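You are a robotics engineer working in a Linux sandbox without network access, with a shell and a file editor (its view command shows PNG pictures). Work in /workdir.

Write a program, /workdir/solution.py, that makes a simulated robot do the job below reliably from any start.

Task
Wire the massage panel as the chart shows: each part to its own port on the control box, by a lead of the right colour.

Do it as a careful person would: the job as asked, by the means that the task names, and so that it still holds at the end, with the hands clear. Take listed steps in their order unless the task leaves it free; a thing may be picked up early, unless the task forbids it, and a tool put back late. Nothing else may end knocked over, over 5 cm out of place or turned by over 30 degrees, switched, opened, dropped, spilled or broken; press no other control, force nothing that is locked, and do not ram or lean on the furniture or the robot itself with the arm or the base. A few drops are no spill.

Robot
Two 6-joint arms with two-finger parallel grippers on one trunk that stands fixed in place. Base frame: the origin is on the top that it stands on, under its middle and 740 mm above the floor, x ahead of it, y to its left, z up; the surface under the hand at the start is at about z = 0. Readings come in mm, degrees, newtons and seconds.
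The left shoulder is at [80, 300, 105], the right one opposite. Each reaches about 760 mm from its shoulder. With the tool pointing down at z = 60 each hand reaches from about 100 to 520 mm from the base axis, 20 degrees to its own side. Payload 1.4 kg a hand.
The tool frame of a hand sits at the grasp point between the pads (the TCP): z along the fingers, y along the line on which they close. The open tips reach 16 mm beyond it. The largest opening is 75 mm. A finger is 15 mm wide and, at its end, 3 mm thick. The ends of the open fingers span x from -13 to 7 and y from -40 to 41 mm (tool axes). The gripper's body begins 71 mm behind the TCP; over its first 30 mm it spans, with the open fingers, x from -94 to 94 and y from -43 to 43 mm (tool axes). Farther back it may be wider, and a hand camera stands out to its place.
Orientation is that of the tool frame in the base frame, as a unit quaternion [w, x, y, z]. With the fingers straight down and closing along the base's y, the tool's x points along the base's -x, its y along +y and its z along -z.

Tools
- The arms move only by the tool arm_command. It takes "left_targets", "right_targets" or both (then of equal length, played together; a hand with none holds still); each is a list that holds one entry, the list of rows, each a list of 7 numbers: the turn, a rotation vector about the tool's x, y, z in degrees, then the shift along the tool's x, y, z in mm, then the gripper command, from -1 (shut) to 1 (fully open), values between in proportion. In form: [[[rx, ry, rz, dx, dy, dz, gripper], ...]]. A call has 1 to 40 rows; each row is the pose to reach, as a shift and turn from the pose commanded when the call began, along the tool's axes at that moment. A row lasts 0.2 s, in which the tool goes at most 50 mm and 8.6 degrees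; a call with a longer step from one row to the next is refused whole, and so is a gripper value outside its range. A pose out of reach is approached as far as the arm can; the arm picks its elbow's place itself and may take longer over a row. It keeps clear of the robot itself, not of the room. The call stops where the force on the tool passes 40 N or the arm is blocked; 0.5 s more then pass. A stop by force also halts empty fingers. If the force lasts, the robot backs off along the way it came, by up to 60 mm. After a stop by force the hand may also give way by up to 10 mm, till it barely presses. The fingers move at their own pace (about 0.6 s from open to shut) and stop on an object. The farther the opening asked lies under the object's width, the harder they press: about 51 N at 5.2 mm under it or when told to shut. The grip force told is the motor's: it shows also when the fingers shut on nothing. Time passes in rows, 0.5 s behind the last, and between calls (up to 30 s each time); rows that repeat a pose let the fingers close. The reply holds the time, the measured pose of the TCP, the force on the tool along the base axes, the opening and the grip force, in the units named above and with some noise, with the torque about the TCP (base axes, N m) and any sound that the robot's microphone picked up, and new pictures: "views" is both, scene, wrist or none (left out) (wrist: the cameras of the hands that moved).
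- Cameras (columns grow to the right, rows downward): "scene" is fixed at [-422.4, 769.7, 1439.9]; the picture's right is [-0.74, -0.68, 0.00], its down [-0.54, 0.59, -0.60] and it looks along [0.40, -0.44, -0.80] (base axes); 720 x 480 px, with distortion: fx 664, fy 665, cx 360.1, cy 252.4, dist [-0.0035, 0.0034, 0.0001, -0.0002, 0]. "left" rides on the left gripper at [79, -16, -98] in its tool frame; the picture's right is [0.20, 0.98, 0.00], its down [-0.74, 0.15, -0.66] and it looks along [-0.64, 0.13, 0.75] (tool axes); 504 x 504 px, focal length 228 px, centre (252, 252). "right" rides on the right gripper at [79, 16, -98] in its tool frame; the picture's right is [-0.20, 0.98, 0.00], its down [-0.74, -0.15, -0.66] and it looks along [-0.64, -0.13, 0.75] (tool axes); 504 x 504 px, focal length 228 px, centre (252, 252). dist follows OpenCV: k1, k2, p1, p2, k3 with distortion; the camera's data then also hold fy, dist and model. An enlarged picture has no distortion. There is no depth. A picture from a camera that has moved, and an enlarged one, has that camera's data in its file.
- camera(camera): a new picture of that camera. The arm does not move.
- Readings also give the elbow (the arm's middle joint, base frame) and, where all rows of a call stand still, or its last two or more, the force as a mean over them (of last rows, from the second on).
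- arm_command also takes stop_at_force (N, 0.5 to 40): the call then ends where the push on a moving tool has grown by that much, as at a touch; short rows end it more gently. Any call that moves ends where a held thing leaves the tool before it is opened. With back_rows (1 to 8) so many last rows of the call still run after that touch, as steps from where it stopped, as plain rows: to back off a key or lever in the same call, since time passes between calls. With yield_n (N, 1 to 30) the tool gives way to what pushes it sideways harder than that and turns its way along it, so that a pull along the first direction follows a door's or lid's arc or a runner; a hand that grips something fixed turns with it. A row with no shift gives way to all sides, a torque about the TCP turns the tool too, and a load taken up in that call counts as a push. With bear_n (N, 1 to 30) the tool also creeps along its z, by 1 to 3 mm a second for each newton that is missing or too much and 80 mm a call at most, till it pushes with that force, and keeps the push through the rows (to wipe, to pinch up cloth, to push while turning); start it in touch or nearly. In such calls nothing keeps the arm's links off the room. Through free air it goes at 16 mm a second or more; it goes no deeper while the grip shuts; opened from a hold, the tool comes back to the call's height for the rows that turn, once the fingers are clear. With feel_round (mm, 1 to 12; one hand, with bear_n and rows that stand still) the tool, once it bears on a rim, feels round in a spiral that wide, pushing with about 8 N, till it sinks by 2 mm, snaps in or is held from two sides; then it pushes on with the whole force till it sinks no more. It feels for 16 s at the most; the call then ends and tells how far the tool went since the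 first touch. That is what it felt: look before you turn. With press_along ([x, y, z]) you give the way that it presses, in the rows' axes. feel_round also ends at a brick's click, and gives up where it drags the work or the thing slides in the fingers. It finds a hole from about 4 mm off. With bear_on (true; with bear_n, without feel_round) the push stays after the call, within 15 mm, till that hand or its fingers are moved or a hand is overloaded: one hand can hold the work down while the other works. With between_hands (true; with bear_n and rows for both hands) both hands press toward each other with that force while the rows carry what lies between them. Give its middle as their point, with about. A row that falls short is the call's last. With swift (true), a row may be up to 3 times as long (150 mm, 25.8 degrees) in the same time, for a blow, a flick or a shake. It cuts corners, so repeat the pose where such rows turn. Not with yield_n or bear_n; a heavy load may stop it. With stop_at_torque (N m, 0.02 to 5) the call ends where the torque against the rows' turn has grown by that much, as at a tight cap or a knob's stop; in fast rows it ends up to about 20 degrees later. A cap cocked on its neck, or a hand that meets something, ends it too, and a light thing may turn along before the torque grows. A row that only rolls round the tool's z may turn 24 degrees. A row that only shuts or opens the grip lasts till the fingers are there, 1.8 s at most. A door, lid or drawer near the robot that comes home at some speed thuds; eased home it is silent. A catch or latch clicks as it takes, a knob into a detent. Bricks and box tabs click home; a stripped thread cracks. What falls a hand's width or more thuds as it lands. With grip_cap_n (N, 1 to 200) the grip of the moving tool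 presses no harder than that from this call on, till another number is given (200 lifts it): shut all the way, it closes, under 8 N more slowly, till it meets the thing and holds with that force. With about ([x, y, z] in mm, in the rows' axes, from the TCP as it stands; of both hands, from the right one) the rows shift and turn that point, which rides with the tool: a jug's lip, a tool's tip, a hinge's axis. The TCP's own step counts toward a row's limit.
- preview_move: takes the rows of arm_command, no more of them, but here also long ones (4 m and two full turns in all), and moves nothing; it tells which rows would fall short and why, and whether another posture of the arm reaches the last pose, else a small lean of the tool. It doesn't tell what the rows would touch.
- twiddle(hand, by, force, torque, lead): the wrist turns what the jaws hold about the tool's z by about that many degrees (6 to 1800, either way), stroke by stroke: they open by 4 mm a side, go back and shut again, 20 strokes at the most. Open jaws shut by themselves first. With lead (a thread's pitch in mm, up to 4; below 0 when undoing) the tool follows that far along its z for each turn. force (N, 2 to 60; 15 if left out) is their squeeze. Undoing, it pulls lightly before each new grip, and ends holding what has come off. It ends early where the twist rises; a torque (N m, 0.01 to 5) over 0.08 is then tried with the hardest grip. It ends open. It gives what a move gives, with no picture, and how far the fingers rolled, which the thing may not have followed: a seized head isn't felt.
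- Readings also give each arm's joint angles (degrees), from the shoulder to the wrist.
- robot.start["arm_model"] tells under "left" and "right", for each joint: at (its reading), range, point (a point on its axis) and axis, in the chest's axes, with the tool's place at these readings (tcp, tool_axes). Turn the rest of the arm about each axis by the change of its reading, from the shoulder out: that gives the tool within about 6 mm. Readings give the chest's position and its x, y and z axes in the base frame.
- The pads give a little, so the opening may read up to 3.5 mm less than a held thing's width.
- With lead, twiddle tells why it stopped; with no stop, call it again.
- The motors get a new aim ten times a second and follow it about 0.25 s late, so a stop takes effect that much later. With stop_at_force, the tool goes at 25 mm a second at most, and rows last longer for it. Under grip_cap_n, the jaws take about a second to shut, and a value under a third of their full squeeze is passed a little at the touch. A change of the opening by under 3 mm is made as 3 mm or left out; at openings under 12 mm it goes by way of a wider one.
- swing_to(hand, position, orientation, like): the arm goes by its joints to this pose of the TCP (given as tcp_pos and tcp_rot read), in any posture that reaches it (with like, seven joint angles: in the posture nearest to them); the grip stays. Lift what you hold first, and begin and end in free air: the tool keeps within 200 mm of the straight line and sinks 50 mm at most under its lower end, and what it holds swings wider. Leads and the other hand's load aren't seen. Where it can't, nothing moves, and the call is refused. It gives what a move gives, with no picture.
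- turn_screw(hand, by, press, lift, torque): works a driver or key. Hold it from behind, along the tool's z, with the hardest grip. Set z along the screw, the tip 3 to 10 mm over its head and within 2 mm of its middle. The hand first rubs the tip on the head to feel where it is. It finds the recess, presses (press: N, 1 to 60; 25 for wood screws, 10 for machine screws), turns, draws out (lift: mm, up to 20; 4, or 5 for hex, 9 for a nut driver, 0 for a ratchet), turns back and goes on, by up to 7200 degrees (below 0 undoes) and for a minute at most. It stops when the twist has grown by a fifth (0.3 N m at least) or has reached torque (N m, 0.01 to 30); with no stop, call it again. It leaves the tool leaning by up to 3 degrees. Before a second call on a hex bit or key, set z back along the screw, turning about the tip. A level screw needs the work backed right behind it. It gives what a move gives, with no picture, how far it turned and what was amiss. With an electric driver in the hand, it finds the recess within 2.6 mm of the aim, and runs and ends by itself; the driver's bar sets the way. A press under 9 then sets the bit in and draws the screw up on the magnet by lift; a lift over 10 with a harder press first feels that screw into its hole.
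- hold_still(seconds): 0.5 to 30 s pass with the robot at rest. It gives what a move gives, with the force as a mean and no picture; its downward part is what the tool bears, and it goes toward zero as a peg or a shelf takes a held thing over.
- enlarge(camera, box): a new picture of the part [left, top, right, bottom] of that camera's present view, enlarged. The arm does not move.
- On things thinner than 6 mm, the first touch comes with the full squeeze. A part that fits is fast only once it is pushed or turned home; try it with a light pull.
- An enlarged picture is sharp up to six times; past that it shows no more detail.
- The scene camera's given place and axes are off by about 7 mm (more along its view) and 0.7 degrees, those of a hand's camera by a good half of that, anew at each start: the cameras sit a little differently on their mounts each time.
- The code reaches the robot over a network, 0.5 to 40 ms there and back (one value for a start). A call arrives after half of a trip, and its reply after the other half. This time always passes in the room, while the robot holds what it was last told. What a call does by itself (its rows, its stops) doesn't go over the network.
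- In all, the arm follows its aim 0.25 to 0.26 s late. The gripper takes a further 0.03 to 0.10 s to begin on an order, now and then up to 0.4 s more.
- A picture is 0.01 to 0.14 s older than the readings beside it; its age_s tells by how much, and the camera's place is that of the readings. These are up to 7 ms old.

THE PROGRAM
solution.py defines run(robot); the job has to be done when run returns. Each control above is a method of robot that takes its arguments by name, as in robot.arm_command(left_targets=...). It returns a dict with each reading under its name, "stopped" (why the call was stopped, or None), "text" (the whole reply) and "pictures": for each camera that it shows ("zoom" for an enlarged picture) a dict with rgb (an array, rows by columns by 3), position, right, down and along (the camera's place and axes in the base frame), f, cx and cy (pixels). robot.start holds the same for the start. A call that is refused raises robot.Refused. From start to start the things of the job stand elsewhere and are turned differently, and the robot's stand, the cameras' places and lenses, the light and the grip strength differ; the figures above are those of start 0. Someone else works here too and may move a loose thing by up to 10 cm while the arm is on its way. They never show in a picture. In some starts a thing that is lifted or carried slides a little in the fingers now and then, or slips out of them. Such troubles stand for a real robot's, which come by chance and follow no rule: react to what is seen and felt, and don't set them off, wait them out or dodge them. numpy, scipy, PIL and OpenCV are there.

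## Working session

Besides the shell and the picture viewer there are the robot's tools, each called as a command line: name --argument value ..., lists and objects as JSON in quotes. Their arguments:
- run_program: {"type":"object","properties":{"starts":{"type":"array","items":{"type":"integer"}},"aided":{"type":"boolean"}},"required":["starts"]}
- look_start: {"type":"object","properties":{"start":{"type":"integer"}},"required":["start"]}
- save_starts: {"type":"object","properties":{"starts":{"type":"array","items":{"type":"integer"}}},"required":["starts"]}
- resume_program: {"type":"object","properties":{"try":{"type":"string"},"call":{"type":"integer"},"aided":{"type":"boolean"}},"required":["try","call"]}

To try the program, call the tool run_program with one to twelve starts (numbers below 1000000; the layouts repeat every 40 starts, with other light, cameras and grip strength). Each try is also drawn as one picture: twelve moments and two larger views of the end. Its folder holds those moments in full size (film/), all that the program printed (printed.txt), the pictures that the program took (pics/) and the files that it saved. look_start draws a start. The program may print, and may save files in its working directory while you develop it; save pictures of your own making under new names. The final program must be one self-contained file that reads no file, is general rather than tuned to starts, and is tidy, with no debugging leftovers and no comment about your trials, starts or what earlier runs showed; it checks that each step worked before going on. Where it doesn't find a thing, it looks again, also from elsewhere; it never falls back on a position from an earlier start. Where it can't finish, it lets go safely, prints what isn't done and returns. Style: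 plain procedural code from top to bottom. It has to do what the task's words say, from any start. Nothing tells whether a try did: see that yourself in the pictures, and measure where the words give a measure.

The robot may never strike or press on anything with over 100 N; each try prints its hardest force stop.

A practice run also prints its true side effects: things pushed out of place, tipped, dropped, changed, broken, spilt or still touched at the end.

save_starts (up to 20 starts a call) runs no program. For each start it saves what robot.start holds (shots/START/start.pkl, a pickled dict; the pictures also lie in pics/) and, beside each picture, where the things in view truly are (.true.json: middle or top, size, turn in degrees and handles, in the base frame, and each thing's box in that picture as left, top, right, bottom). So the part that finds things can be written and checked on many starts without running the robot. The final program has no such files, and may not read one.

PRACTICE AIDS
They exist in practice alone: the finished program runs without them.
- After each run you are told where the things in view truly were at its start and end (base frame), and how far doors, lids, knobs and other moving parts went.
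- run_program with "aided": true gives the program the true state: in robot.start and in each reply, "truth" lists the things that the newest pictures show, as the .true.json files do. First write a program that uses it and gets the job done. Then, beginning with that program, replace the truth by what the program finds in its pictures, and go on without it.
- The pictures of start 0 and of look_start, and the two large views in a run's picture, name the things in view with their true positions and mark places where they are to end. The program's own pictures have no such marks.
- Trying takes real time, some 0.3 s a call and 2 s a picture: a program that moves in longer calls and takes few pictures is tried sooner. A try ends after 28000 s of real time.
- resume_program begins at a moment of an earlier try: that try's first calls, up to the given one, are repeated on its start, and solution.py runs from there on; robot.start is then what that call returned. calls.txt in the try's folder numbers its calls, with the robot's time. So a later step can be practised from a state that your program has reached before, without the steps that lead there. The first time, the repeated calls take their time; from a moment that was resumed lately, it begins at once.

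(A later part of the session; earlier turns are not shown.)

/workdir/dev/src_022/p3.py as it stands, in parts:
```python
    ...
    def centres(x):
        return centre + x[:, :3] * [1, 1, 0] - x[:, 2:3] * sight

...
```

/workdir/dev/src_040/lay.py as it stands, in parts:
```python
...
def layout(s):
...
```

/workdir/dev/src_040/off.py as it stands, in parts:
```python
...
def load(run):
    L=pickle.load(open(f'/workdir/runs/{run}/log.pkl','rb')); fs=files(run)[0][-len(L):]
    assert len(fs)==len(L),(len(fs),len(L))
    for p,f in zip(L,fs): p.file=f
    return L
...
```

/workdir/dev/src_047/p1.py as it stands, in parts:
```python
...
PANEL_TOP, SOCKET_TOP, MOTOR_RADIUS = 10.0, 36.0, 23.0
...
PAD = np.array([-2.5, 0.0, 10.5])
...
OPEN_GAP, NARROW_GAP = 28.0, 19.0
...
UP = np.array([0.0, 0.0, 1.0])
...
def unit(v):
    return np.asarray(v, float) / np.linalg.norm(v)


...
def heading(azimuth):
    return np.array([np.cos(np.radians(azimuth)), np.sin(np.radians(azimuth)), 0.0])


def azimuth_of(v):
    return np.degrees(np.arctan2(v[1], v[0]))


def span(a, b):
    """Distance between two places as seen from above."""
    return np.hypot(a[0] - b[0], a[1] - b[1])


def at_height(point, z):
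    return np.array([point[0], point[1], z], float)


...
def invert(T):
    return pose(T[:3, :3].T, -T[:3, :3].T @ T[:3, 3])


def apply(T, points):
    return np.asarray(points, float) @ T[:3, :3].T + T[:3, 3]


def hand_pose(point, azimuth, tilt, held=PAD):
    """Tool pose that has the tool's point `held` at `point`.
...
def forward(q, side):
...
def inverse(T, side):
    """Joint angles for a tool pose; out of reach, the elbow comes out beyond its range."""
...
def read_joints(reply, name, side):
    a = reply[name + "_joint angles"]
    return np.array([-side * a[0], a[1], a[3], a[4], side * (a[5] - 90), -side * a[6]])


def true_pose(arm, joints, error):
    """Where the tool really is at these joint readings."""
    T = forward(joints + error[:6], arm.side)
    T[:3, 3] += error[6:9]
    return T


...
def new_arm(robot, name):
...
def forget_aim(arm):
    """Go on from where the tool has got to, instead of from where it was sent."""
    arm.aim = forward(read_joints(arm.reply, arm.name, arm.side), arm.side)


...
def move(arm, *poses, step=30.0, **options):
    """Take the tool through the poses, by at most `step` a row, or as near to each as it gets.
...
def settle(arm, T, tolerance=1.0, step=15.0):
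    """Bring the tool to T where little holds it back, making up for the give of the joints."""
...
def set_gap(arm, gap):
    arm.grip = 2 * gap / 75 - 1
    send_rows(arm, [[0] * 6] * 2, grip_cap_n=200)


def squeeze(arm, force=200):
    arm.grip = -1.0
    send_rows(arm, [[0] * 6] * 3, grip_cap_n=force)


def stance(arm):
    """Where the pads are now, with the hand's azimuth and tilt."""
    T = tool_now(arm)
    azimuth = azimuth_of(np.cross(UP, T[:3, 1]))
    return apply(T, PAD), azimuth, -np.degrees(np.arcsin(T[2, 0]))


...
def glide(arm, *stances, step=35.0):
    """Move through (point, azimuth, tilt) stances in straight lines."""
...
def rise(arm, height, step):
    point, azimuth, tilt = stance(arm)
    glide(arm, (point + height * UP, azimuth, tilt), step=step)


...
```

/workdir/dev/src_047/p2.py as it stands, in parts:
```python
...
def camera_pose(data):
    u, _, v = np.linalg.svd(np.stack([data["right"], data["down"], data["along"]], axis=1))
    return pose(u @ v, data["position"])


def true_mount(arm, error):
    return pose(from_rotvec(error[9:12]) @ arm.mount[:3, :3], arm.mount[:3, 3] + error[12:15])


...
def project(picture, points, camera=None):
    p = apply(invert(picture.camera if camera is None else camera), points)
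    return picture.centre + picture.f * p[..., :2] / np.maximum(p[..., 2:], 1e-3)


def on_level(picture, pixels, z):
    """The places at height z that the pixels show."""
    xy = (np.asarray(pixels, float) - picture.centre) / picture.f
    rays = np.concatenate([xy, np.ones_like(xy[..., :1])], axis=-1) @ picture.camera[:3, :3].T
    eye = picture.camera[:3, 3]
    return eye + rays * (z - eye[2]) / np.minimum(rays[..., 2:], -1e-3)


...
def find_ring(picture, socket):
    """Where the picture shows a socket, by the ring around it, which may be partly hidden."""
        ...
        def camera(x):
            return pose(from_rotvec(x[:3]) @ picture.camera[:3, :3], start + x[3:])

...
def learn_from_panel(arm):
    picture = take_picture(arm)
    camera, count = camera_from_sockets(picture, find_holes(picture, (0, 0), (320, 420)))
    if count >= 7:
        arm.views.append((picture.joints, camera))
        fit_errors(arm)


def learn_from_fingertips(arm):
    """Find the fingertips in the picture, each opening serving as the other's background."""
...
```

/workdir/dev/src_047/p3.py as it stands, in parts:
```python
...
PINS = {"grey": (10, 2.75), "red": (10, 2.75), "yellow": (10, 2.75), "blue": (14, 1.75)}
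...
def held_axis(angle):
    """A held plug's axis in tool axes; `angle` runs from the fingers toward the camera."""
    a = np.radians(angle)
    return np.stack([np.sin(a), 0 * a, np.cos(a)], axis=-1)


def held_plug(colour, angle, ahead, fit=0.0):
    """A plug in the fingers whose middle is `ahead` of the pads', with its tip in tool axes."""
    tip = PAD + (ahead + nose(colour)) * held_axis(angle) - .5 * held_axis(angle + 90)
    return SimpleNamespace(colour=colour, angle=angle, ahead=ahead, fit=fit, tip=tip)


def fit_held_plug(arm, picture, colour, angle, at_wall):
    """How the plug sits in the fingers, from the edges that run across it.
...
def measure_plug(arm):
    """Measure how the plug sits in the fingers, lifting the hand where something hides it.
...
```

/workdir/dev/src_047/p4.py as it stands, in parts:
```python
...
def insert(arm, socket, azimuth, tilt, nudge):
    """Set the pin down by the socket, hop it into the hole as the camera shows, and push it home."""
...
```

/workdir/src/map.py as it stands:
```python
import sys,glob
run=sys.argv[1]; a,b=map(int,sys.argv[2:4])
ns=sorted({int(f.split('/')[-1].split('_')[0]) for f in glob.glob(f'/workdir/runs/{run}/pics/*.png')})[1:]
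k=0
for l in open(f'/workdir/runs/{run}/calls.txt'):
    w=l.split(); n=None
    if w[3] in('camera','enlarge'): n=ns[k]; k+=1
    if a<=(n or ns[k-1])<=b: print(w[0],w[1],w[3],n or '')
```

View /workdir/pics/m1.png

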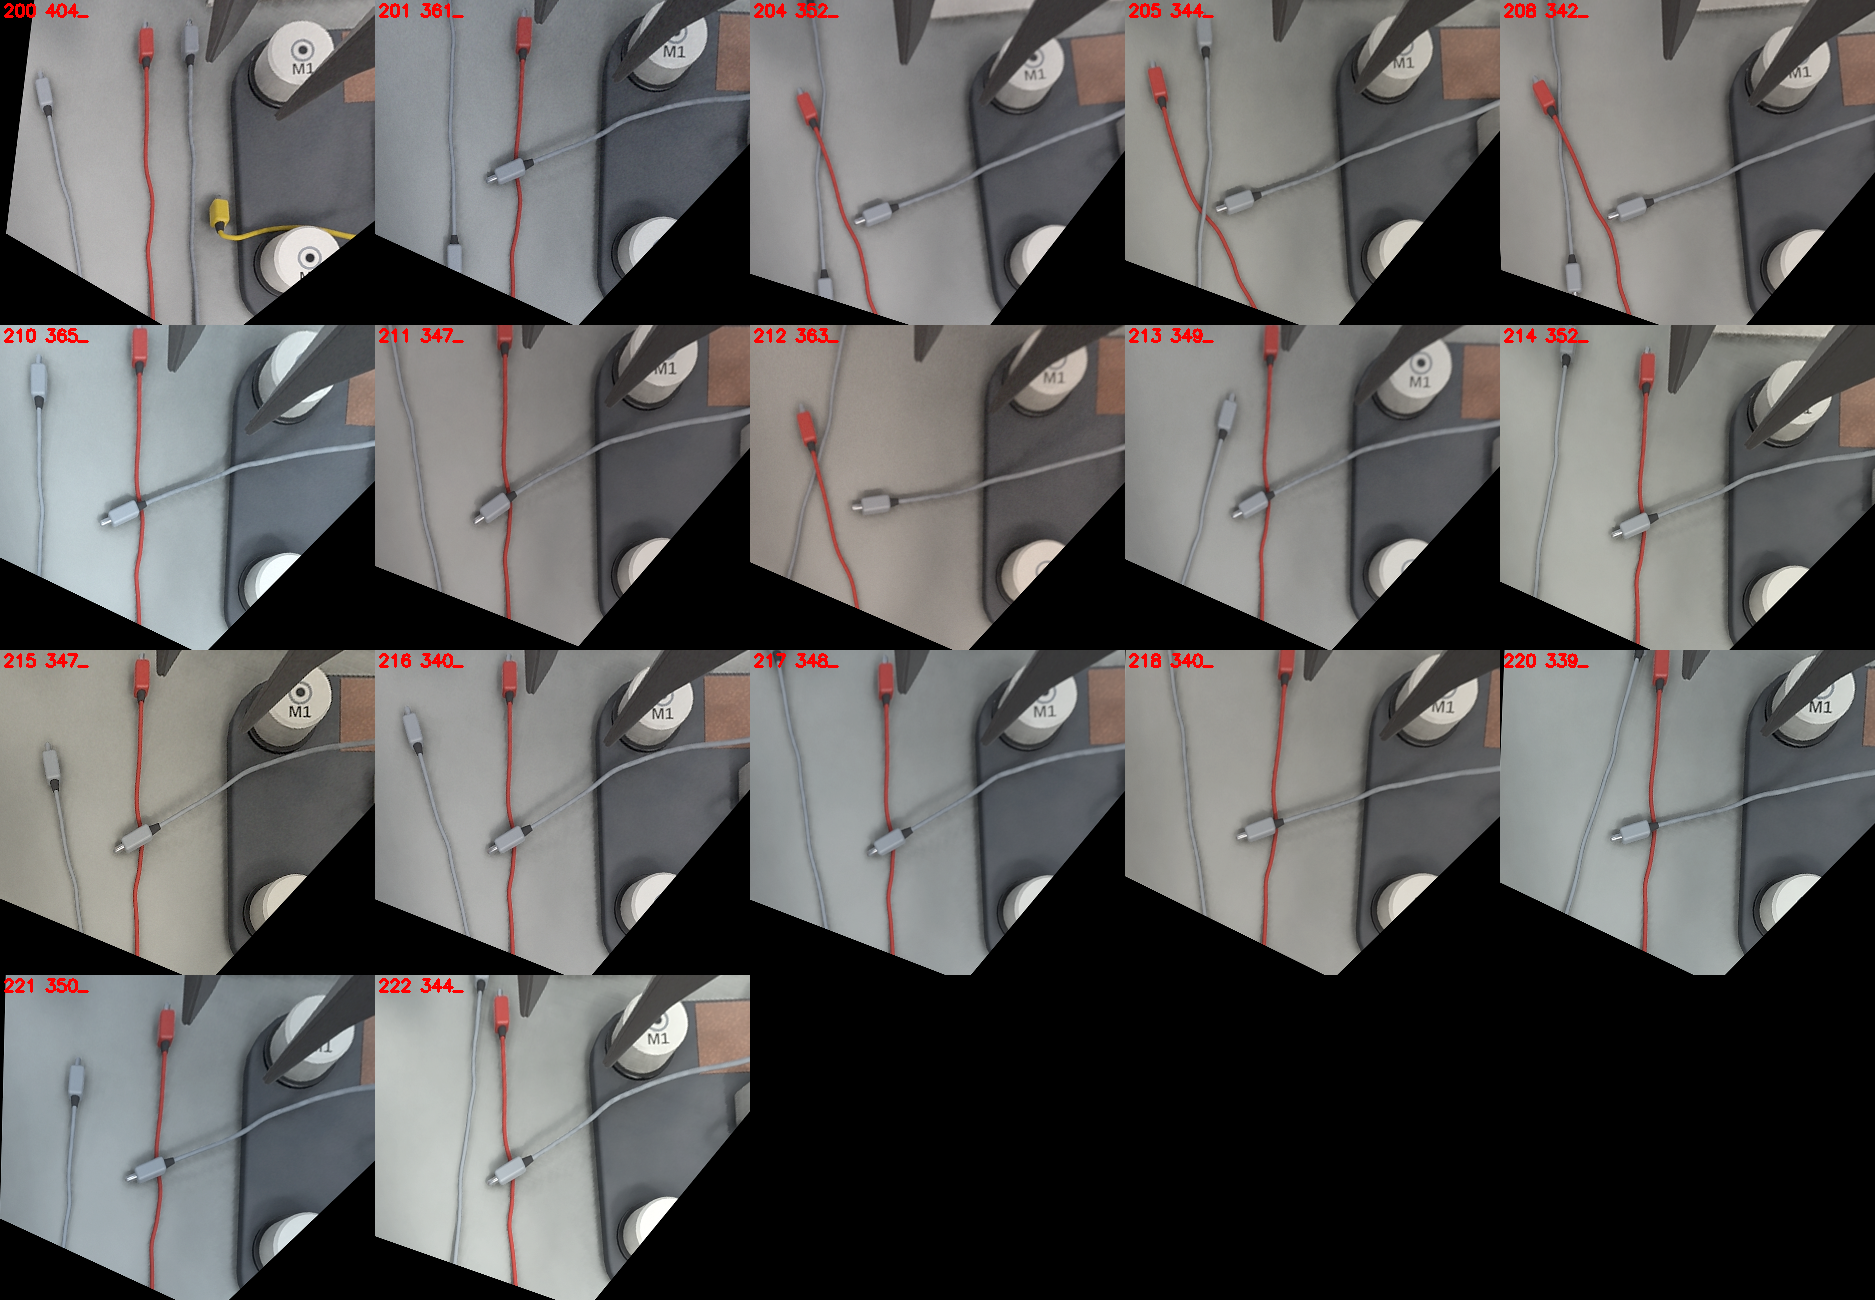

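```bash
cd /workdir/src && cat > arc_test.py <<'E'


def note(*a): pass
def peek(*a): pass
def run(robot):
    import json
    arm = new_arm(robot, "right") if False else None
    s0 = json.load(open('/workdir/runs/049_start216/pics/000_right.json'))
    j = json.load(open('/workdir/runs/049_start216/pics/552_zoom.json'))
    tool = forward(read_joints(robot.start, "right", -1), -1)
    lens = robot.camera(camera="right")["pictures"]["right"]
    arm = SimpleNamespace(robot=robot, name="right", side=-1, reply=robot.start, aim=tool, grip=-1.0, lens=lens,
                          mount=invert(tool) @ camera_pose(lens), error=np.zeros(15), clicked=False)
    arm.error[6:8] = -381, -33
    T = camera_pose(j) @ invert(arm.mount); T[:3, 3] += arm.error[6:9]
    goal = (apply(T, PAD), azimuth_of(np.cross(UP, T[:3, 1])), -np.degrees(np.arcsin(T[2, 0])))
    here = stance(arm)
    print(here, goal)
    above = np.array([-13., 166, 0]) + (goal[0] - [11, -23, 0]) * [1, 1, 0]
    print(above)
    arc = [(at_height(goal[0] + share * (above - goal[0]), height), *goal[1:])
           for share, height in ((.95, 215), (.55, 200), (.25, 160), (.03, 112))]
    old = move
    def show():
        r = robot.enlarge(camera="scene", box=[260, 60, 560, 360])
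        print([(t['name'], t['centre']) for t in r.get('truth', []) if 'grey' in t['name'] and t['centre'][1] > 0 and t['centre'][2] > 4], stance(arm))
    if STEPS:
        def piecewise(arm, *poses, **k):
            for i in range(0, len(poses), STEPS):
                old(arm, *poses[i:i + STEPS], **k); show()
        globals()['move'] = piecewise
    glide(arm, *arc, goal, step=16)
    show()
    robot.camera(camera="right")
E
(cat p1.py p2.py p3.py p4.py arc_test.py; echo STEPS=3) > ../solution.py
```

```text
(no output)
```

resume_program --try "049_start216" --call 499 --aided true

```text
start 216: the program ran to its end; ended at 707 s after 19 calls; force stops 0; side effects: lead motor b a is still touched; picture: runs/051_start216/film.png
truly, at the start (base frame, mm): grey lead middle [356.0, 253.0, 3.0]; grey plug middle [212.0, 253.0, 6.0], turned -90.0 degrees; grey plug middle [500.0, 253.0, 6.0], turned -90.0 degrees; grey lead middle [356.0, -187.0, 3.0]; grey plug middle [212.0, -187.0, 6.0], turned -90.0 degrees; grey plug middle [500.0, -187.0, 6.0], turned -90.0 degrees; grey lead middle [317.0, 336.0, 3.0]; grey plug middle [178.0, 299.0, 6.0], turned -75.0 degrees; grey plug middle [456.0, 373.0, 6.0], turned -75.0 degrees; grey lead middle [352.0, -297.0, 3.0]; grey plug middle [209.0, -310.0, 6.0], turned -85.0 degrees; grey plug middle [495.0, -284.0, 6.0], turned -85.0 degrees; red lead middle [356.0, 291.0, 3.0]; red plug middle [212.0, 291.0, 6.0], turned -90.0 degrees; red plug middle [500.0, 291.0, 6.0], turned -90.0 degrees; blue lead middle [322.0, -273.0, 4.0]
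truly, at the end (base frame, mm): grey lead middle [416.0, 137.0, 62.0]; grey plug middle [392.0, 81.0, 47.0], turned -20.0 degrees; grey lead middle [400.0, 112.0, 65.0]; grey plug middle [397.0, 32.0, 95.0], turned -1.0 degrees; grey plug middle [384.0, 236.0, 10.0], turned 9.0 degrees; grey lead middle [412.0, -41.0, 66.0]; grey plug middle [392.0, 49.0, 48.0], turned -160.0 degrees; grey plug middle [461.0, -112.0, 48.0], turned -68.0 degrees; grey lead middle [352.0, -296.0, 3.0]; grey plug middle [209.0, -310.0, 6.0], turned -85.0 degrees; grey plug middle [495.0, -284.0, 6.0], turned -88.0 degrees; red lead middle [356.0, 292.0, 3.0]; red plug middle [212.0, 291.0, 6.0], turned -88.0 degrees; red plug middle [500.0, 291.0, 6.0], turned -90.0 degrees; blue lead middle [341.0, 79.0, 65.0]; blue plug middle [356.0, 33.0, 45.0], turned -1.0 degrees
 lead', [385.0, 229.0, 152.0]), ('grey plug', [376.0, 191.0, 199.0]), ('grey plug', [381.0, 245.0, 20.0]), ('grey plug', [392.0, 49.0, 48.0])] (array([ -1.82380766, 145.98079916, 208.68061159]), np.float64(-93.77796331890535), np.float64(43.042992233911576))
[('grey lead', [414.0, 139.0, 64.0]), ('grey plug', [392.0, 81.0, 47.0]), ('grey plug', [461.0, 178.0, 47.0]), ('grey lead', [395.0, 195.0, 146.0]), ('grey plug', [380.0, 152.0, 192.0]), ('grey plug', [385.0, 237.0, 19.0]), ('grey plug', [392.0, 49.0, 48.0])] (array([  1.69982157, 108.23679244, 201.87173504]), np.float64(-92.44730678197838), np.float64(37.636533899624))
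[('grey lead', [414.0, 139.0, 64.0]), ('grey plug', [392.0, 81.0, 47.0]), ('grey plug', [461.0, 178.0, 47.0]), ('grey lead', [400.0, 157.0, 125.0]), ('grey plug', [385.0, 116.0, 175.0]), ('grey plug', [386.0, 227.0, 13.0]), ('grey plug', [392.0, 49.0, 48.0])] (array([  6.55648999,  72.62988871, 184.57480498]), np.float64(-91.26623577496561), np.float64(31.79006928402339))
[('grey lead', [414.0, 139.0, 64.0]), ('grey plug', [392.0, 81.0, 47.0]), ('grey plug', [461.0, 178.0, 47.0]), ('grey lead', [409.0, 137.0, 107.0]), ('grey plug', [391.0, 80.0, 149.0]), ('grey plug', [388.0, 228.0, 13.0]), ('grey plug', [392.0, 49.0, 48.0])] (array([ 12.26172794,  37.63189218, 160.22182001]), np.float64(-90.57913045602717), np.float64(26.210820746044817))
[('grey lead', [417.0, 137.0, 62.0]), ('grey plug', [392.0, 81.0, 47.0]), ('grey plug', [461.0, 178.0, 47.0]), ('grey lead', [410.0, 130.0, 88.0]), ('grey plug', [393.0, 55.0, 119.0]), ('grey plug', [389.0, 237.0, 11.0]), ('grey plug', [392.0, 49.0, 48.0])] (array([ 14.46281347,  13.88237319, 130.92884213]), np.float64(-90.1151729531599), np.float64(21.57141645634699))
[('grey lead', [416.0, 137.0, 62.0]), ('grey plug', [392.0, 81.0, 47.0]), ('grey plug', [461.0, 178.0, 47.0]), ('grey lead', [400.0, 112.0, 65.0]), ('grey plug', [397.0, 32.0, 95.0]), ('grey plug', [384.0, 236.0, 10.0]), ('grey plug', [392.0, 49.0, 48.0])] (array([ 18.23625543,  -7.40071383, 106.57425967]), np.float64(-89.79566949242147), np.float64(18.499455810704802))
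[('grey lead', [416.0, 137.0, 62.0]), ('grey plug', [392.0, 81.0, 47.0]), ('grey plug', [461.0, 178.0, 47.0]), ('grey lead', [400.0, 112.0, 65.0]), ('grey plug', [397.0, 32.0, 95.0]), ('grey plug', [384.0, 236.0, 10.0]), ('grey plug', [392.0, 49.0, 48.0])] (array([ 18.23625543,  -7.40071383, 106.57425967]), np.float64(-89.79566949242147), np.float64(18.499455810704802))
```

```bash
cd /workdir/src && (cat p1.py p2.py p3.py p4.py arc_test.py; echo STEPS=0) > ../solution.py; ls ../runs | tail -3
```

```text
049_start223
050_start216
051_start216
```

resume_program --try "049_start216" --call 499 --aided true

```text
start 216: the program ran to its end; ended at 703 s after 5 calls; force stops 0; side effects: lead motor b a is still touched; picture: runs/052_start216/film.png
truly, at the start (base frame, mm): grey lead middle [356.0, 253.0, 3.0]; grey plug middle [212.0, 253.0, 6.0], turned -90.0 degrees; grey plug middle [500.0, 253.0, 6.0], turned -90.0 degrees; grey lead middle [356.0, -187.0, 3.0]; grey plug middle [212.0, -187.0, 6.0], turned -90.0 degrees; grey plug middle [500.0, -187.0, 6.0], turned -90.0 degrees; grey lead middle [317.0, 336.0, 3.0]; grey plug middle [178.0, 299.0, 6.0], turned -75.0 degrees; grey plug middle [456.0, 373.0, 6.0], turned -75.0 degrees; grey lead middle [352.0, -297.0, 3.0]; grey plug middle [209.0, -310.0, 6.0], turned -85.0 degrees; grey plug middle [495.0, -284.0, 6.0], turned -85.0 degrees; red lead middle [356.0, 291.0, 3.0]; red plug middle [212.0, 291.0, 6.0], turned -90.0 degrees; red plug middle [500.0, 291.0, 6.0], turned -90.0 degrees; blue lead middle [322.0, -273.0, 4.0]
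truly, at the end (base frame, mm): grey lead middle [416.0, 137.0, 62.0]; grey plug middle [392.0, 81.0, 47.0], turned -20.0 degrees; grey lead middle [400.0, 112.0, 63.0]; grey plug middle [398.0, 33.0, 94.0], turned 0.0 degrees; grey plug middle [382.0, 236.0, 9.0], turned 12.0 degrees; grey lead middle [414.0, -39.0, 65.0]; grey plug middle [392.0, 48.0, 48.0], turned -160.0 degrees; grey plug middle [461.0, -112.0, 48.0], turned -68.0 degrees; grey lead middle [352.0, -296.0, 3.0]; grey plug middle [209.0, -310.0, 6.0], turned -85.0 degrees; grey plug middle [495.0, -284.0, 6.0], turned -88.0 degrees; red lead middle [356.0, 292.0, 3.0]; red plug middle [212.0, 291.0, 6.0], turned -88.0 degrees; red plug middle [500.0, 291.0, 6.0], turned -90.0 degrees; blue lead middle [341.0, 79.0, 65.0]; blue plug middle [356.0, 33.0, 45.0], turned -1.0 degrees
(array([ -9.72836449, 159.86307654, 304.50340051]), np.float64(-99.0493261994535), np.float64(52.060335115426874)) (array([ 15.53690398, -10.11197559, 107.07531133]), np.float64(-89.79550337796128), np.float64(18.189732577354206))
[ -8.46309602 178.88802441   0.        ]
[('grey lead', [416.0, 137.0, 62.0]), ('grey plug', [392.0, 81.0, 47.0]), ('grey plug', [461.0, 178.0, 47.0]), ('grey lead', [400.0, 112.0, 64.0]), ('grey plug', [398.0, 33.0, 94.0]), ('grey plug', [382.0, 236.0, 9.0]), ('grey plug', [392.0, 48.0, 48.0])] (array([ 19.29844135,  -7.5418164 , 105.92528737]), np.float64(-89.89861225598284), np.float64(18.700257031675115))
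```

```bash
cd /workdir && cp dev/final_047.py solution.py && python3 -c "
import cv2,numpy as np
def g(r,n):
    im=cv2.resize(cv2.imread(f'runs/{r}/pics/{n}_zoom.png'),(600,600),interpolation=cv2.INTER_CUBIC); im=(255*(im/255)**.6).astype('u1'); cv2.putText(im,r[9:]+' '+str(n),(3,18),0,.7,(0,0,255),2); return im
cv2.imwrite('pics/m.png',np.vstack([np.hstack([g('049_start216',n) for n in (552,562,572)]),np.hstack([g('049_start217',564),g('049_start216',575),g('049_start216',593)])]))"; cd src; python3 map.py 049_start216 559 573
```

```text
509 711.7 enlarge 559
510 712.9 arm_command 
511 715.4 arm_command 
512 715.4 enlarge 562
513 717.6 arm_command 
514 718.7 arm_command 
515 720.2 arm_command 
516 721.6 arm_command 
517 723.5 arm_command 
518 728.0 arm_command 
519 729.6 arm_command 
520 733.5 arm_command 
521 733.5 enlarge 572
522 738.7 arm_command 
523 740.2 arm_command 
```

View /workdir/pics/m.png

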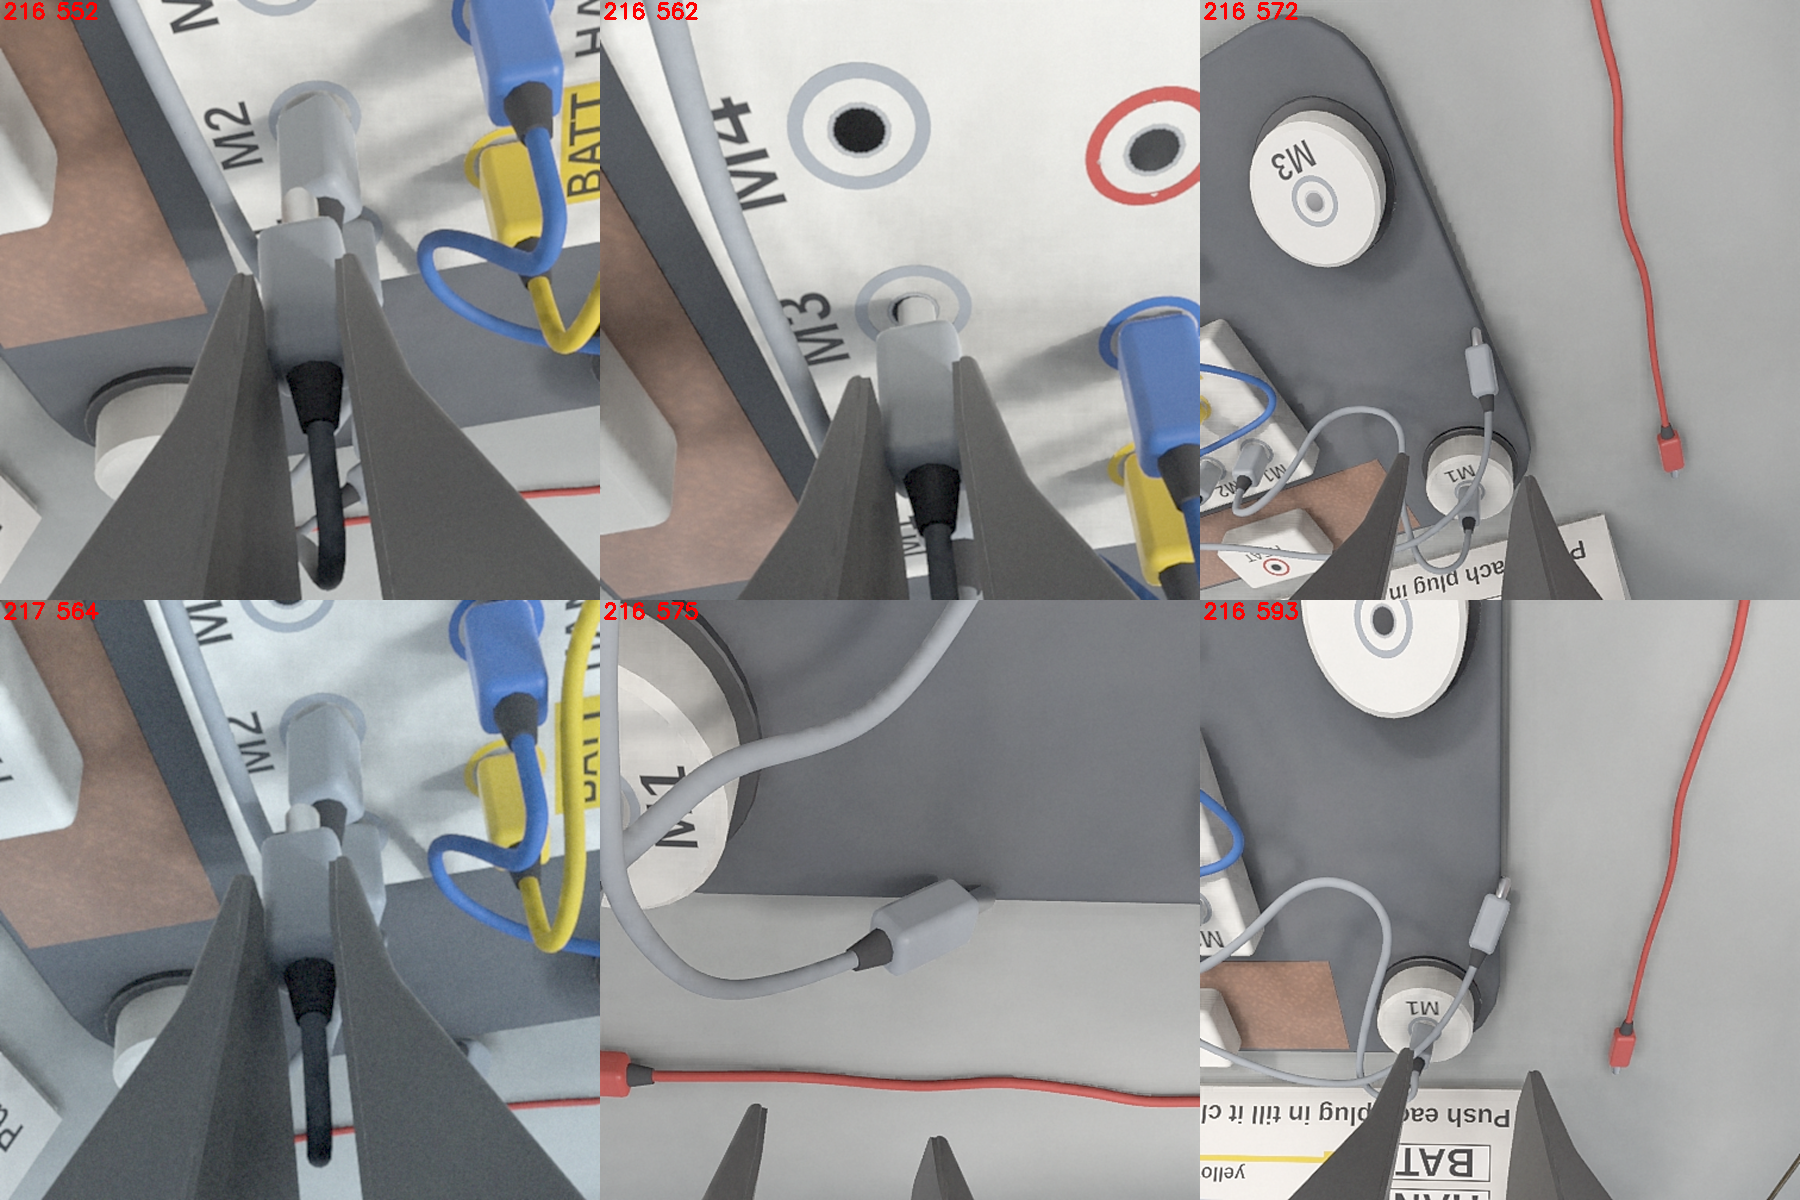

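```bash
cd /workdir/src && python3 -c "
import cv2,numpy as np
def g(r,n):
    im=cv2.resize(cv2.imread(f'../runs/{r}/pics/{n}_zoom.png'),(480,480),interpolation=cv2.INTER_CUBIC); im=(255*(im/255)**.45).astype('u1'); cv2.putText(im,r[9:]+' '+str(n),(3,18),0,.7,(0,0,255),2); return im
cv2.imwrite('../pics/m1.png',np.hstack([g('049_start216',n) for n in (619,625,633,636)]))"
cat > cen.py <<'E'
exec(open('/workdir/src/lay.py').read().split("if __name__")[0])
C={str(s):layout(s)[0] for s in range(30)}; json.dump(C,open('centres.json','w')); print({k:v for k,v in C.items() if v!=(381,33)})
E
python3 cen.py; python3 ports.py 11 -16 $(cd ../runs; ls -d 047* 049*)
```

```text
{'2': (416, 68), '3': (416, -3), '6': (416, 68), '7': (416, 68), '9': (416, 68), '15': (416, 68), '19': (381, 386), '23': (381, 386), '24': (416, 68), '25': (416, 68)}
047_start206 none
049_start215 none
049_start219 none
049_start220 none
```

View /workdir/pics/m1.png

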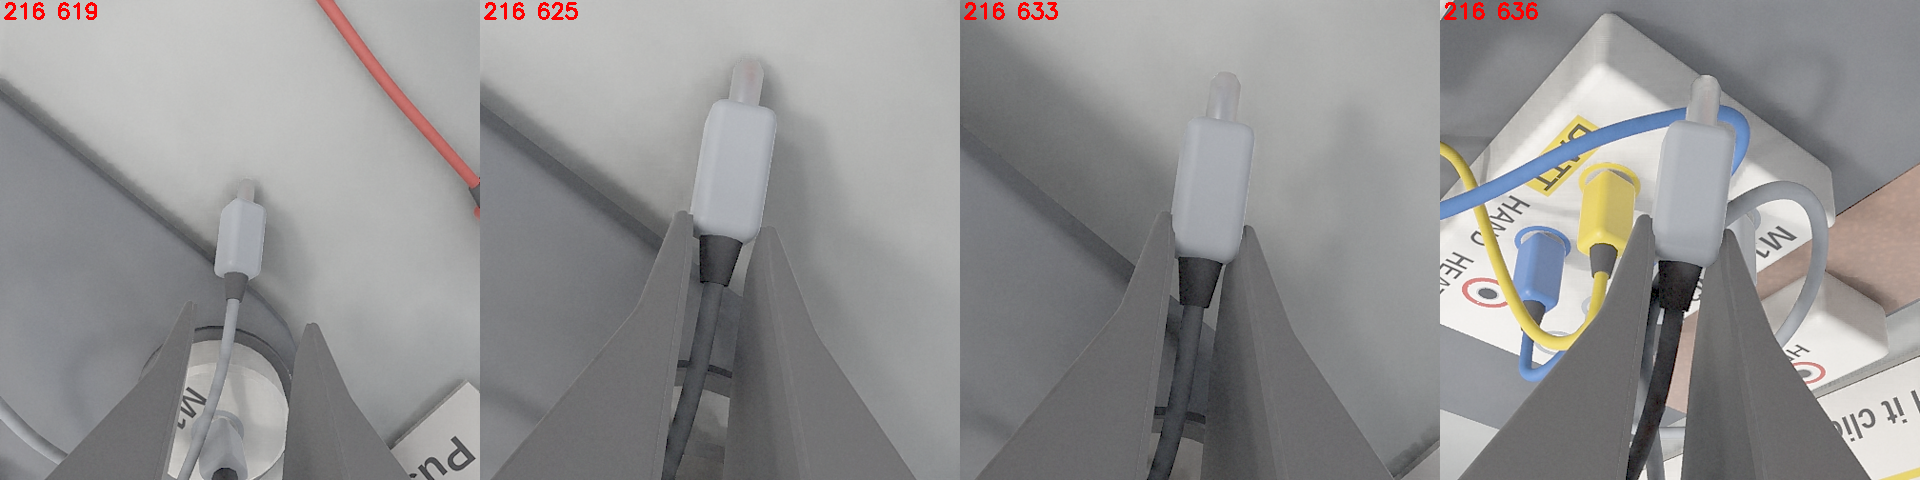

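View /workdir/pics/m.png

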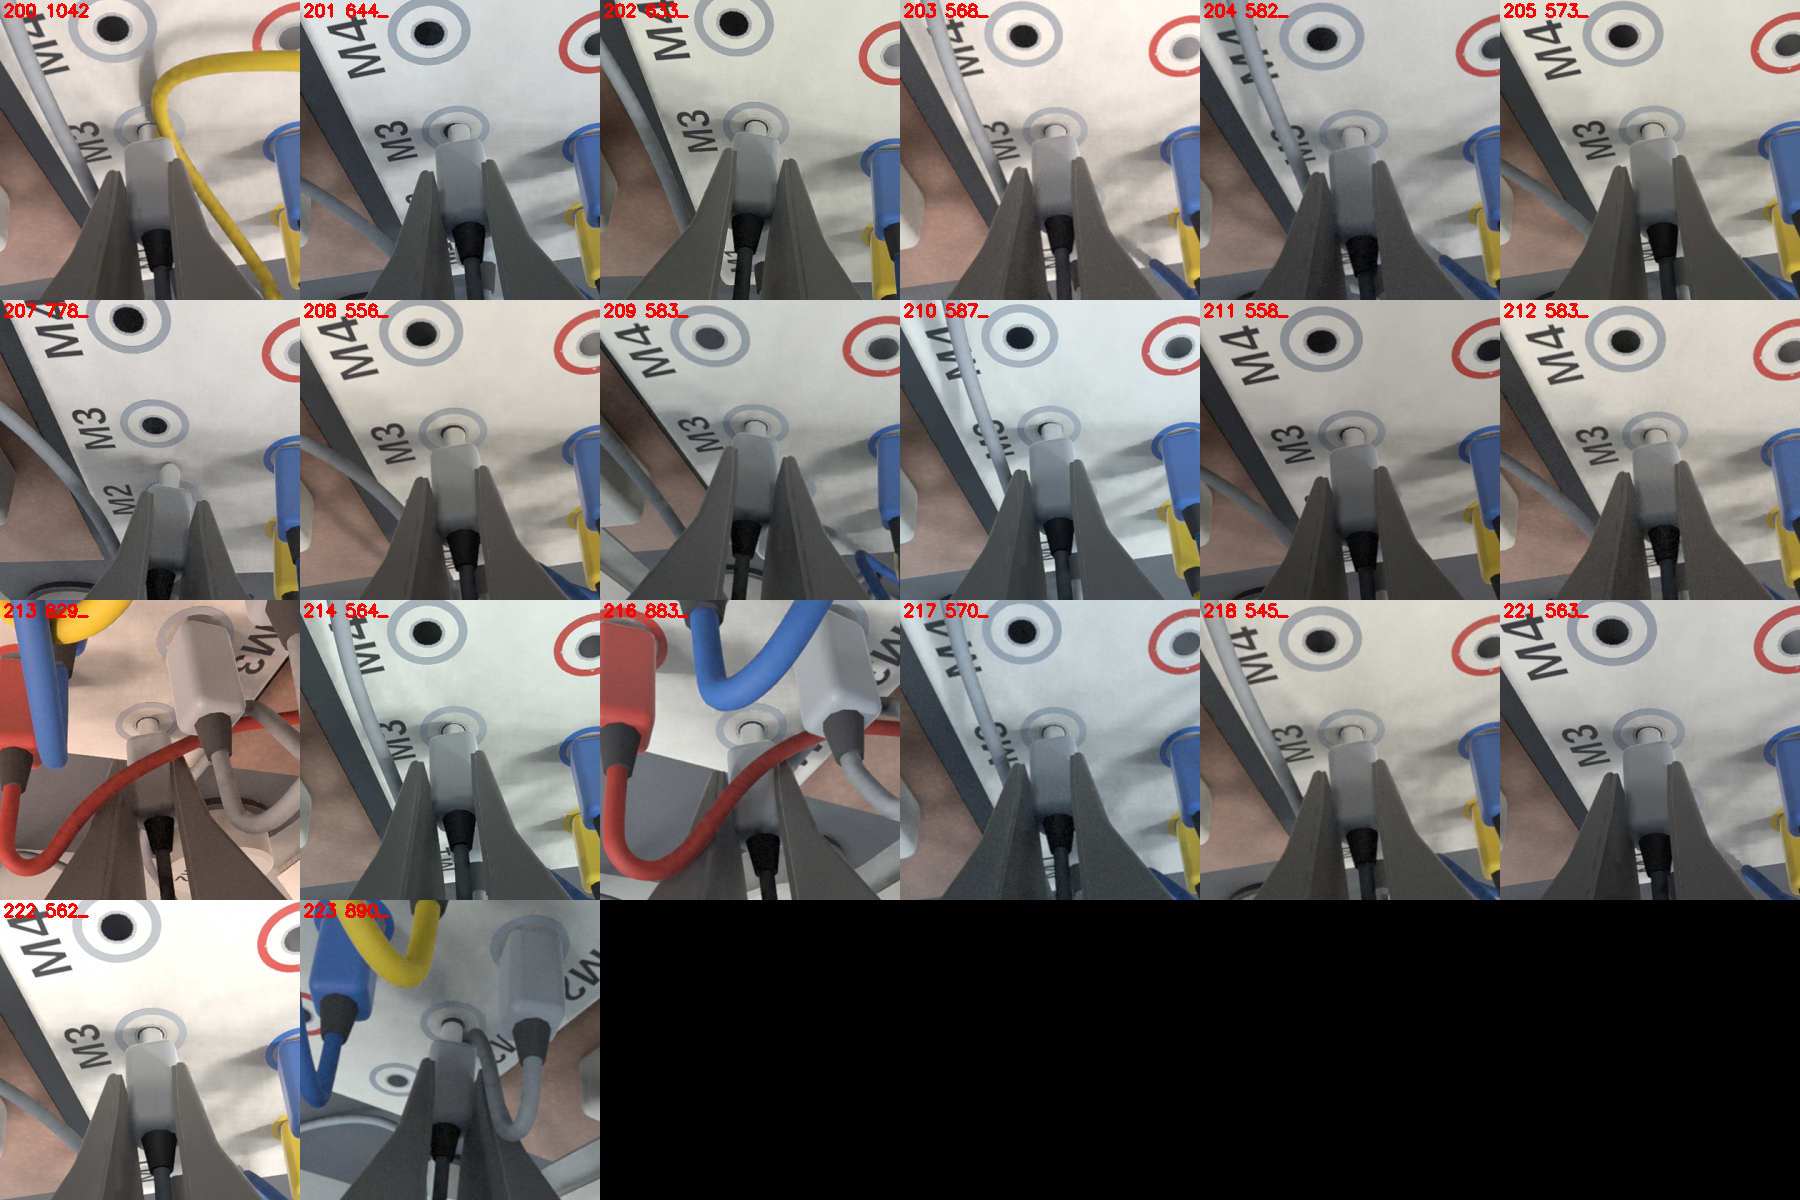

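```bash
cd /workdir/src && cat off.py; cat > recal.py <<'E'
exec(open('/workdir/src/off.py').read())
import json,pickle
def load(f):
    j=json.load(open(f[:-3]+'json')); j['rgb']=cv2.imread(f)[...,::-1].copy(); return j
def files(run): return sorted((f for f in glob.glob(f'/workdir/runs/{run}/pics/*.png') if 'scene' not in f),key=lambda f:int(f.split('/')[-1].split('_')[0]))
def pic(arm,f):
    data=load(f); joints=inverse(camera_pose(data)@invert(arm.mount),arm.side); tool=true_pose(arm,joints,arm.error)
    return SimpleNamespace(rgb=np.asarray(data['rgb'],np.float32),f=data['f'],joints=joints,centre=np.array([data['cx'],data['cy']])-.5,tool=tool,camera=tool@true_mount(arm,arm.error))
def recal(run,name):
    global take_picture,set_gap,reading,tool_now
    st=int(run.split('start')[1])%40; side=1 if name=='left' else -1
    start=pickle.load(open(f'/workdir/shots/{st}/start.pkl','rb'))
    arm=new_arm(SimpleNamespace(start=start),name); arm.robot=None
    C=json.load(open('/workdir/src/centres.json'))[str(st)]; arm.usual[6:8]=arm.error[6:8]=-np.array(C)
    fs=[f for f in files(run)[2:40]]; last=None; zooms=[]
    for f in fs:
        if f.endswith(name+'.png') and not zooms:
            take_picture=lambda arm,*a: pic(arm,f)
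            learn_from_panel(arm); last=name
        elif 'zoom' in f and last==name and len(arm.views)>3: zooms.append(f)
        elif 'zoom' not in f: last=None
        if len(zooms)==2: break
    it=iter(zooms); g=[0]
    take_picture=lambda arm,*a: pic(arm,next(it)); set_gap=lambda arm,gap:g.__setitem__(0,gap); reading=lambda arm,w:g[0]; tool_now=lambda arm:np.eye(4)
    print(len(arm.views),zooms,learn_from_fingertips(arm),arm.error.round(1))
    arm.lens={k:v for k,v in arm.lens.items()}; arm.reply=None
    return arm
if __name__=='__main__':
    arm=recal(sys.argv[1],sys.argv[2]); pickle.dump(arm,open(f'/workdir/dev/arm_{sys.argv[1]}_{sys.argv[2]}.pkl','wb'))
E
python3 recal.py 049_start223 left; python3 recal.py 049_start216 left; python3 recal.py 047_start200 right;  python3 map.py 047_start200 1030 1052
```

```text
import sys,glob,pickle,os
sys.path.insert(0,'/workdir/dev')
from mont import mont
for _f in ('p1','p2','p3','p4'):
    if os.path.exists(f'/workdir/src/{_f}.py'): exec(compile(open(f'/workdir/src/{_f}.py').read(),_f,'exec'))
def note(*a): pass
np.set_printoptions(precision=2, suppress=True, linewidth=170)
def files(run):
    import json
    fs=sorted((f for f in glob.glob(f'/workdir/runs/{run}/pics/*.png') if '/000_' not in f),key=lambda f:int(f.split('/')[-1].split('_')[0]))
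    scene=[f for f in fs if 'scene' in f or cv2.imread(f).shape[:2]!=(504,504)]
    return [f for f in fs if f not in scene],[f for f in scene if 'zoom' in f]
def load(run):
    L=pickle.load(open(f'/workdir/runs/{run}/log.pkl','rb')); fs=files(run)[0][-len(L):]
    assert len(fs)==len(L),(len(fs),len(L))
    for p,f in zip(L,fs): p.file=f
    return L
def px(p):
    p.rgb=cv2.imread(p.file)[...,::-1].astype('f4'); return p
def bgr(p): return np.ascontiguousarray((255*(px(p).rgb[...,::-1]/255)**.8).astype('u1'))
def fake(p): return SimpleNamespace(name=p.arm,reply={p.arm+'_finger_gap':p.gap},table=getattr(p,'table',None),mount=p.mount,error=p.error)
def draw(im,p,colour,c,axis,col=(0,255,0)):
    n=unit(np.cross(axis,c-p.camera[:3,3])); r=PINS[colour][1]; t=nose(colour)
    h=[(t,r*.6),(t-2,r),(12,r),(12,6),(-12,6),(-12,3.6),(-20,2.5)]
    P=[c+s*axis+u*n for s,u in h]+[c+s*axis-u*n for s,u in h[::-1]]
    cv2.polylines(im,[(project(p,np.array(P))*16).astype('i4')],True,col,1,cv2.LINE_AA,4)
8 ['/workdir/runs/049_start223/pics/034_zoom.png', '/workdir/runs/049_start223/pics/036_zoom.png'] True [  -0.    -0.3   -0.2    0.3    1.     2.4 -381.  -390.    -3.8    0.    -0.2   -0.2    1.3   -5.7   -5.9]
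8 ['/workdir/runs/049_start216/pics/025_zoom.png', '/workdir/runs/049_start216/pics/027_zoom.png'] True [   0.2    0.1    0.1    0.8   -0.3    0.8 -379.4  -33.7   -3.2   -0.    -0.3    0.1    0.2   -0.6   -3.4]
7 ['/workdir/runs/047_start200/pics/052_zoom.png', '/workdir/runs/047_start200/pics/054_zoom.png'] True [   0.    -0.     0.2    3.5   -2.5   -2.3 -369.4  -26.7   -5.4   -0.5   -0.3    0.4   -6.8    5.5   -0.2]
970 1404.8 enlarge 1033
971 1406.1 arm_command 
972 1409.0 arm_command 
973 1409.0 enlarge 1036
974 1410.2 arm_command 
975 1413.0 arm_command 
976 1413.0 enlarge 1039
977 1414.2 arm_command 
978 1416.5 arm_command 
979 1416.5 enlarge 1042
980 1418.5 arm_command 
981 1419.6 arm_command 
982 1420.8 arm_command 
983 1422.2 arm_command 
984 1424.1 arm_command 
985 1428.7 arm_command 
986 1430.2 arm_command 
987 1434.3 arm_command 
988 1434.3 enlarge 1051
989 1439.0 arm_command 
```

```bash
cd /workdir/src && cat > seat_test.py <<'E'


import pickle
np.set_printoptions(precision=1, suppress=True, linewidth=170, legacy='1.25')
def note(*a): pass
def peek(*a): pass
def truth(arm, place):
    r = arm.robot.camera(camera=arm.name)
    return [t['centre'] for t in r.get('truth', []) if 'plug' in t['name'] and span(np.array(t['centre']) + arm.error[6:9], place) < 20]
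def proud(arm, place, tilt):
    picture = take_picture(arm, place + 10 * UP, 3.6)
    h = fit_held_plug(arm, picture, arm.held.colour, tilt, True)
    foot = apply(picture.tool, h.tip - PINS[h.colour][0] * held_axis(h.angle)); ring = find_ring(picture, place)
    off = on_level(picture, project(picture, foot), SOCKET_TOP) - ring
    return round(off @ unit((place - picture.camera[:3, 3]) * [1, 1, 0]), 1), round(foot[2] - SOCKET_TOP, 1), h.angle, round(h.ahead, 1), round(h.fit, 2)
def wipe(arm, place, azimuth, tilt, sides, height):
    for side in sides:
        move(arm, hand_pose(place + height * UP + side * heading(azimuth + 90), azimuth, tilt, arm.held.tip), step=3)
        take_picture(arm, place, 3)
def run(robot):
    arm = pickle.load(open(ARM, 'rb')); arm.robot, arm.reply, arm.grip = robot, robot.start, -1.0
    forget_aim(arm)
    _, azimuth, tilt = stance(arm)
    arm.held = held_plug("grey", tilt - 2, 7); measure_plug(arm); tilt = arm.held.angle + 2
    place = np.array([11., -16, 36])
    print(azimuth, tilt, arm.held.ahead)
    for way in WAYS:
        if way:
            settle(arm, hand_pose(place + 16 * UP + way[0][0] * heading(azimuth + 90), azimuth, tilt, arm.held.tip), 1.5, 10)
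            wipe(arm, place, azimuth, tilt, *way)
        print(way, 'clicked', insert(arm, place, azimuth, tilt, 0), 'shut', proud(arm, place, tilt), truth(arm, place))
        set_gap(arm, NARROW_GAP)
        print('  open', proud(arm, place, tilt), truth(arm, place))
        set_gap(arm, 23)
        print('  wide', proud(arm, place, tilt), truth(arm, place))
        squeeze(arm); rise(arm, place[2] + 70 - stance(arm)[0][2], 6); arm.held.fit = 0.0; measure_plug(arm)
        tilt = arm.held.angle + 2; print('  out', tilt, arm.held.ahead)
E
(cat p1.py p2.py p3.py p4.py seat_test.py; echo "ARM='/workdir/dev/arm_049_start223_left.pkl'; WAYS=[None,None,((0,10,-10,0),4)]") > ../solution.py
```

```text
(no output)
```

resume_program --try "049_start223" --call 823 --aided true

```text
start 223: the program ran to its end; ended at 1167 s after 71 calls; force stops 0; side effects: lead motor a a is still touched; picture: runs/053_start223/film.png
truly, at the start (base frame, mm): grey lead middle [356.0, 606.0, 3.0]; grey plug middle [212.0, 606.0, 6.0], turned -90.0 degrees; grey plug middle [500.0, 606.0, 6.0], turned -90.0 degrees; grey lead middle [356.0, 166.0, 3.0]; grey plug middle [212.0, 166.0, 6.0], turned -90.0 degrees; grey plug middle [500.0, 166.0, 6.0], turned -90.0 degrees; grey lead middle [297.0, 705.0, 3.0]; grey plug middle [154.0, 722.0, 6.0], turned -97.0 degrees; grey plug middle [439.0, 688.0, 6.0], turned -97.0 degrees; grey lead middle [266.0, 58.0, 3.0]; grey plug middle [410.0, 54.0, 6.0], turned -92.0 degrees; red lead middle [344.0, 652.0, 3.0]; red plug middle [200.0, 650.0, 6.0], turned -89.0 degrees; red plug middle [488.0, 653.0, 6.0], turned -89.0 degrees; blue lead middle [347.0, 111.0, 3.0]; blue plug middle [201.0, 109.0, 6.0],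 turned -89.0 degrees
truly, at the end (base frame, mm): grey lead middle [382.0, 287.0, 73.0]; grey plug middle [391.0, 371.0, 99.0], turned -159.0 degrees; grey plug middle [352.0, 166.0, 10.0], turned 168.0 degrees; grey lead middle [434.0, 496.0, 51.0]; grey plug middle [461.0, 532.0, 48.0], turned -45.0 degrees; grey plug middle [392.0, 435.0, 48.0], turned -167.0 degrees; grey lead middle [297.0, 705.0, 3.0]; grey plug middle [154.0, 722.0, 6.0], turned -97.0 degrees; grey plug middle [439.0, 688.0, 6.0], turned -97.0 degrees; grey lead middle [423.0, 324.0, 63.0]; grey plug middle [392.0, 403.0, 48.0], turned -159.0 degrees; grey plug middle [461.0, 242.0, 47.0], turned -167.0 degrees; red lead middle [344.0, 652.0, 3.0]; red plug middle [200.0, 650.0, 6.0], turned -89.0 degrees; red plug middle [488.0, 653.0, 6.0], turned -89.0 degrees; blue lead middle [314.0, 421.0, 59.0]
110.12093130963193 22.0 3.0000000000000107
None clicked True shut (2.0, 2.9, 20.0, 2.6, 1.91) [[391.0, 371.0, 49.0]]
  open (3.2, 4.4, 23.0, 2.2, 1.94) [[391.0, 370.0, 49.0]]
  wide (3.4, 4.4, 22.0, 2.2, 1.9) [[391.0, 370.0, 49.0]]
  out 22.0 2.4000000000000092
None clicked True shut (-6.8, 0.1, 33.0, 4.0, 1.85) [[392.0, 370.0, 47.0]]
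  open (1.6, 2.3, 19.0, 1.8, 1.84) [[392.0, 370.0, 47.0]]
  wide (-4.5, 0.4, 32.0, 3.8, 1.82) [[392.0, 370.0, 47.0]]
  out 22.0 2.000000000000009
((0, 10, -10, 0), 4) clicked True shut (-5.4, -0.2, 32.0, 3.8, 1.86) [[392.0, 370.0, 47.0]]
  open (1.4, 1.7, 19.0, 2.0, 1.8) [[392.0, 370.0, 47.0]]
  wide (0.2, 1.7, 20.0, 2.2, 1.86) [[392.0, 370.0, 47.0]]
  out 23.0 2.000000000000009
```

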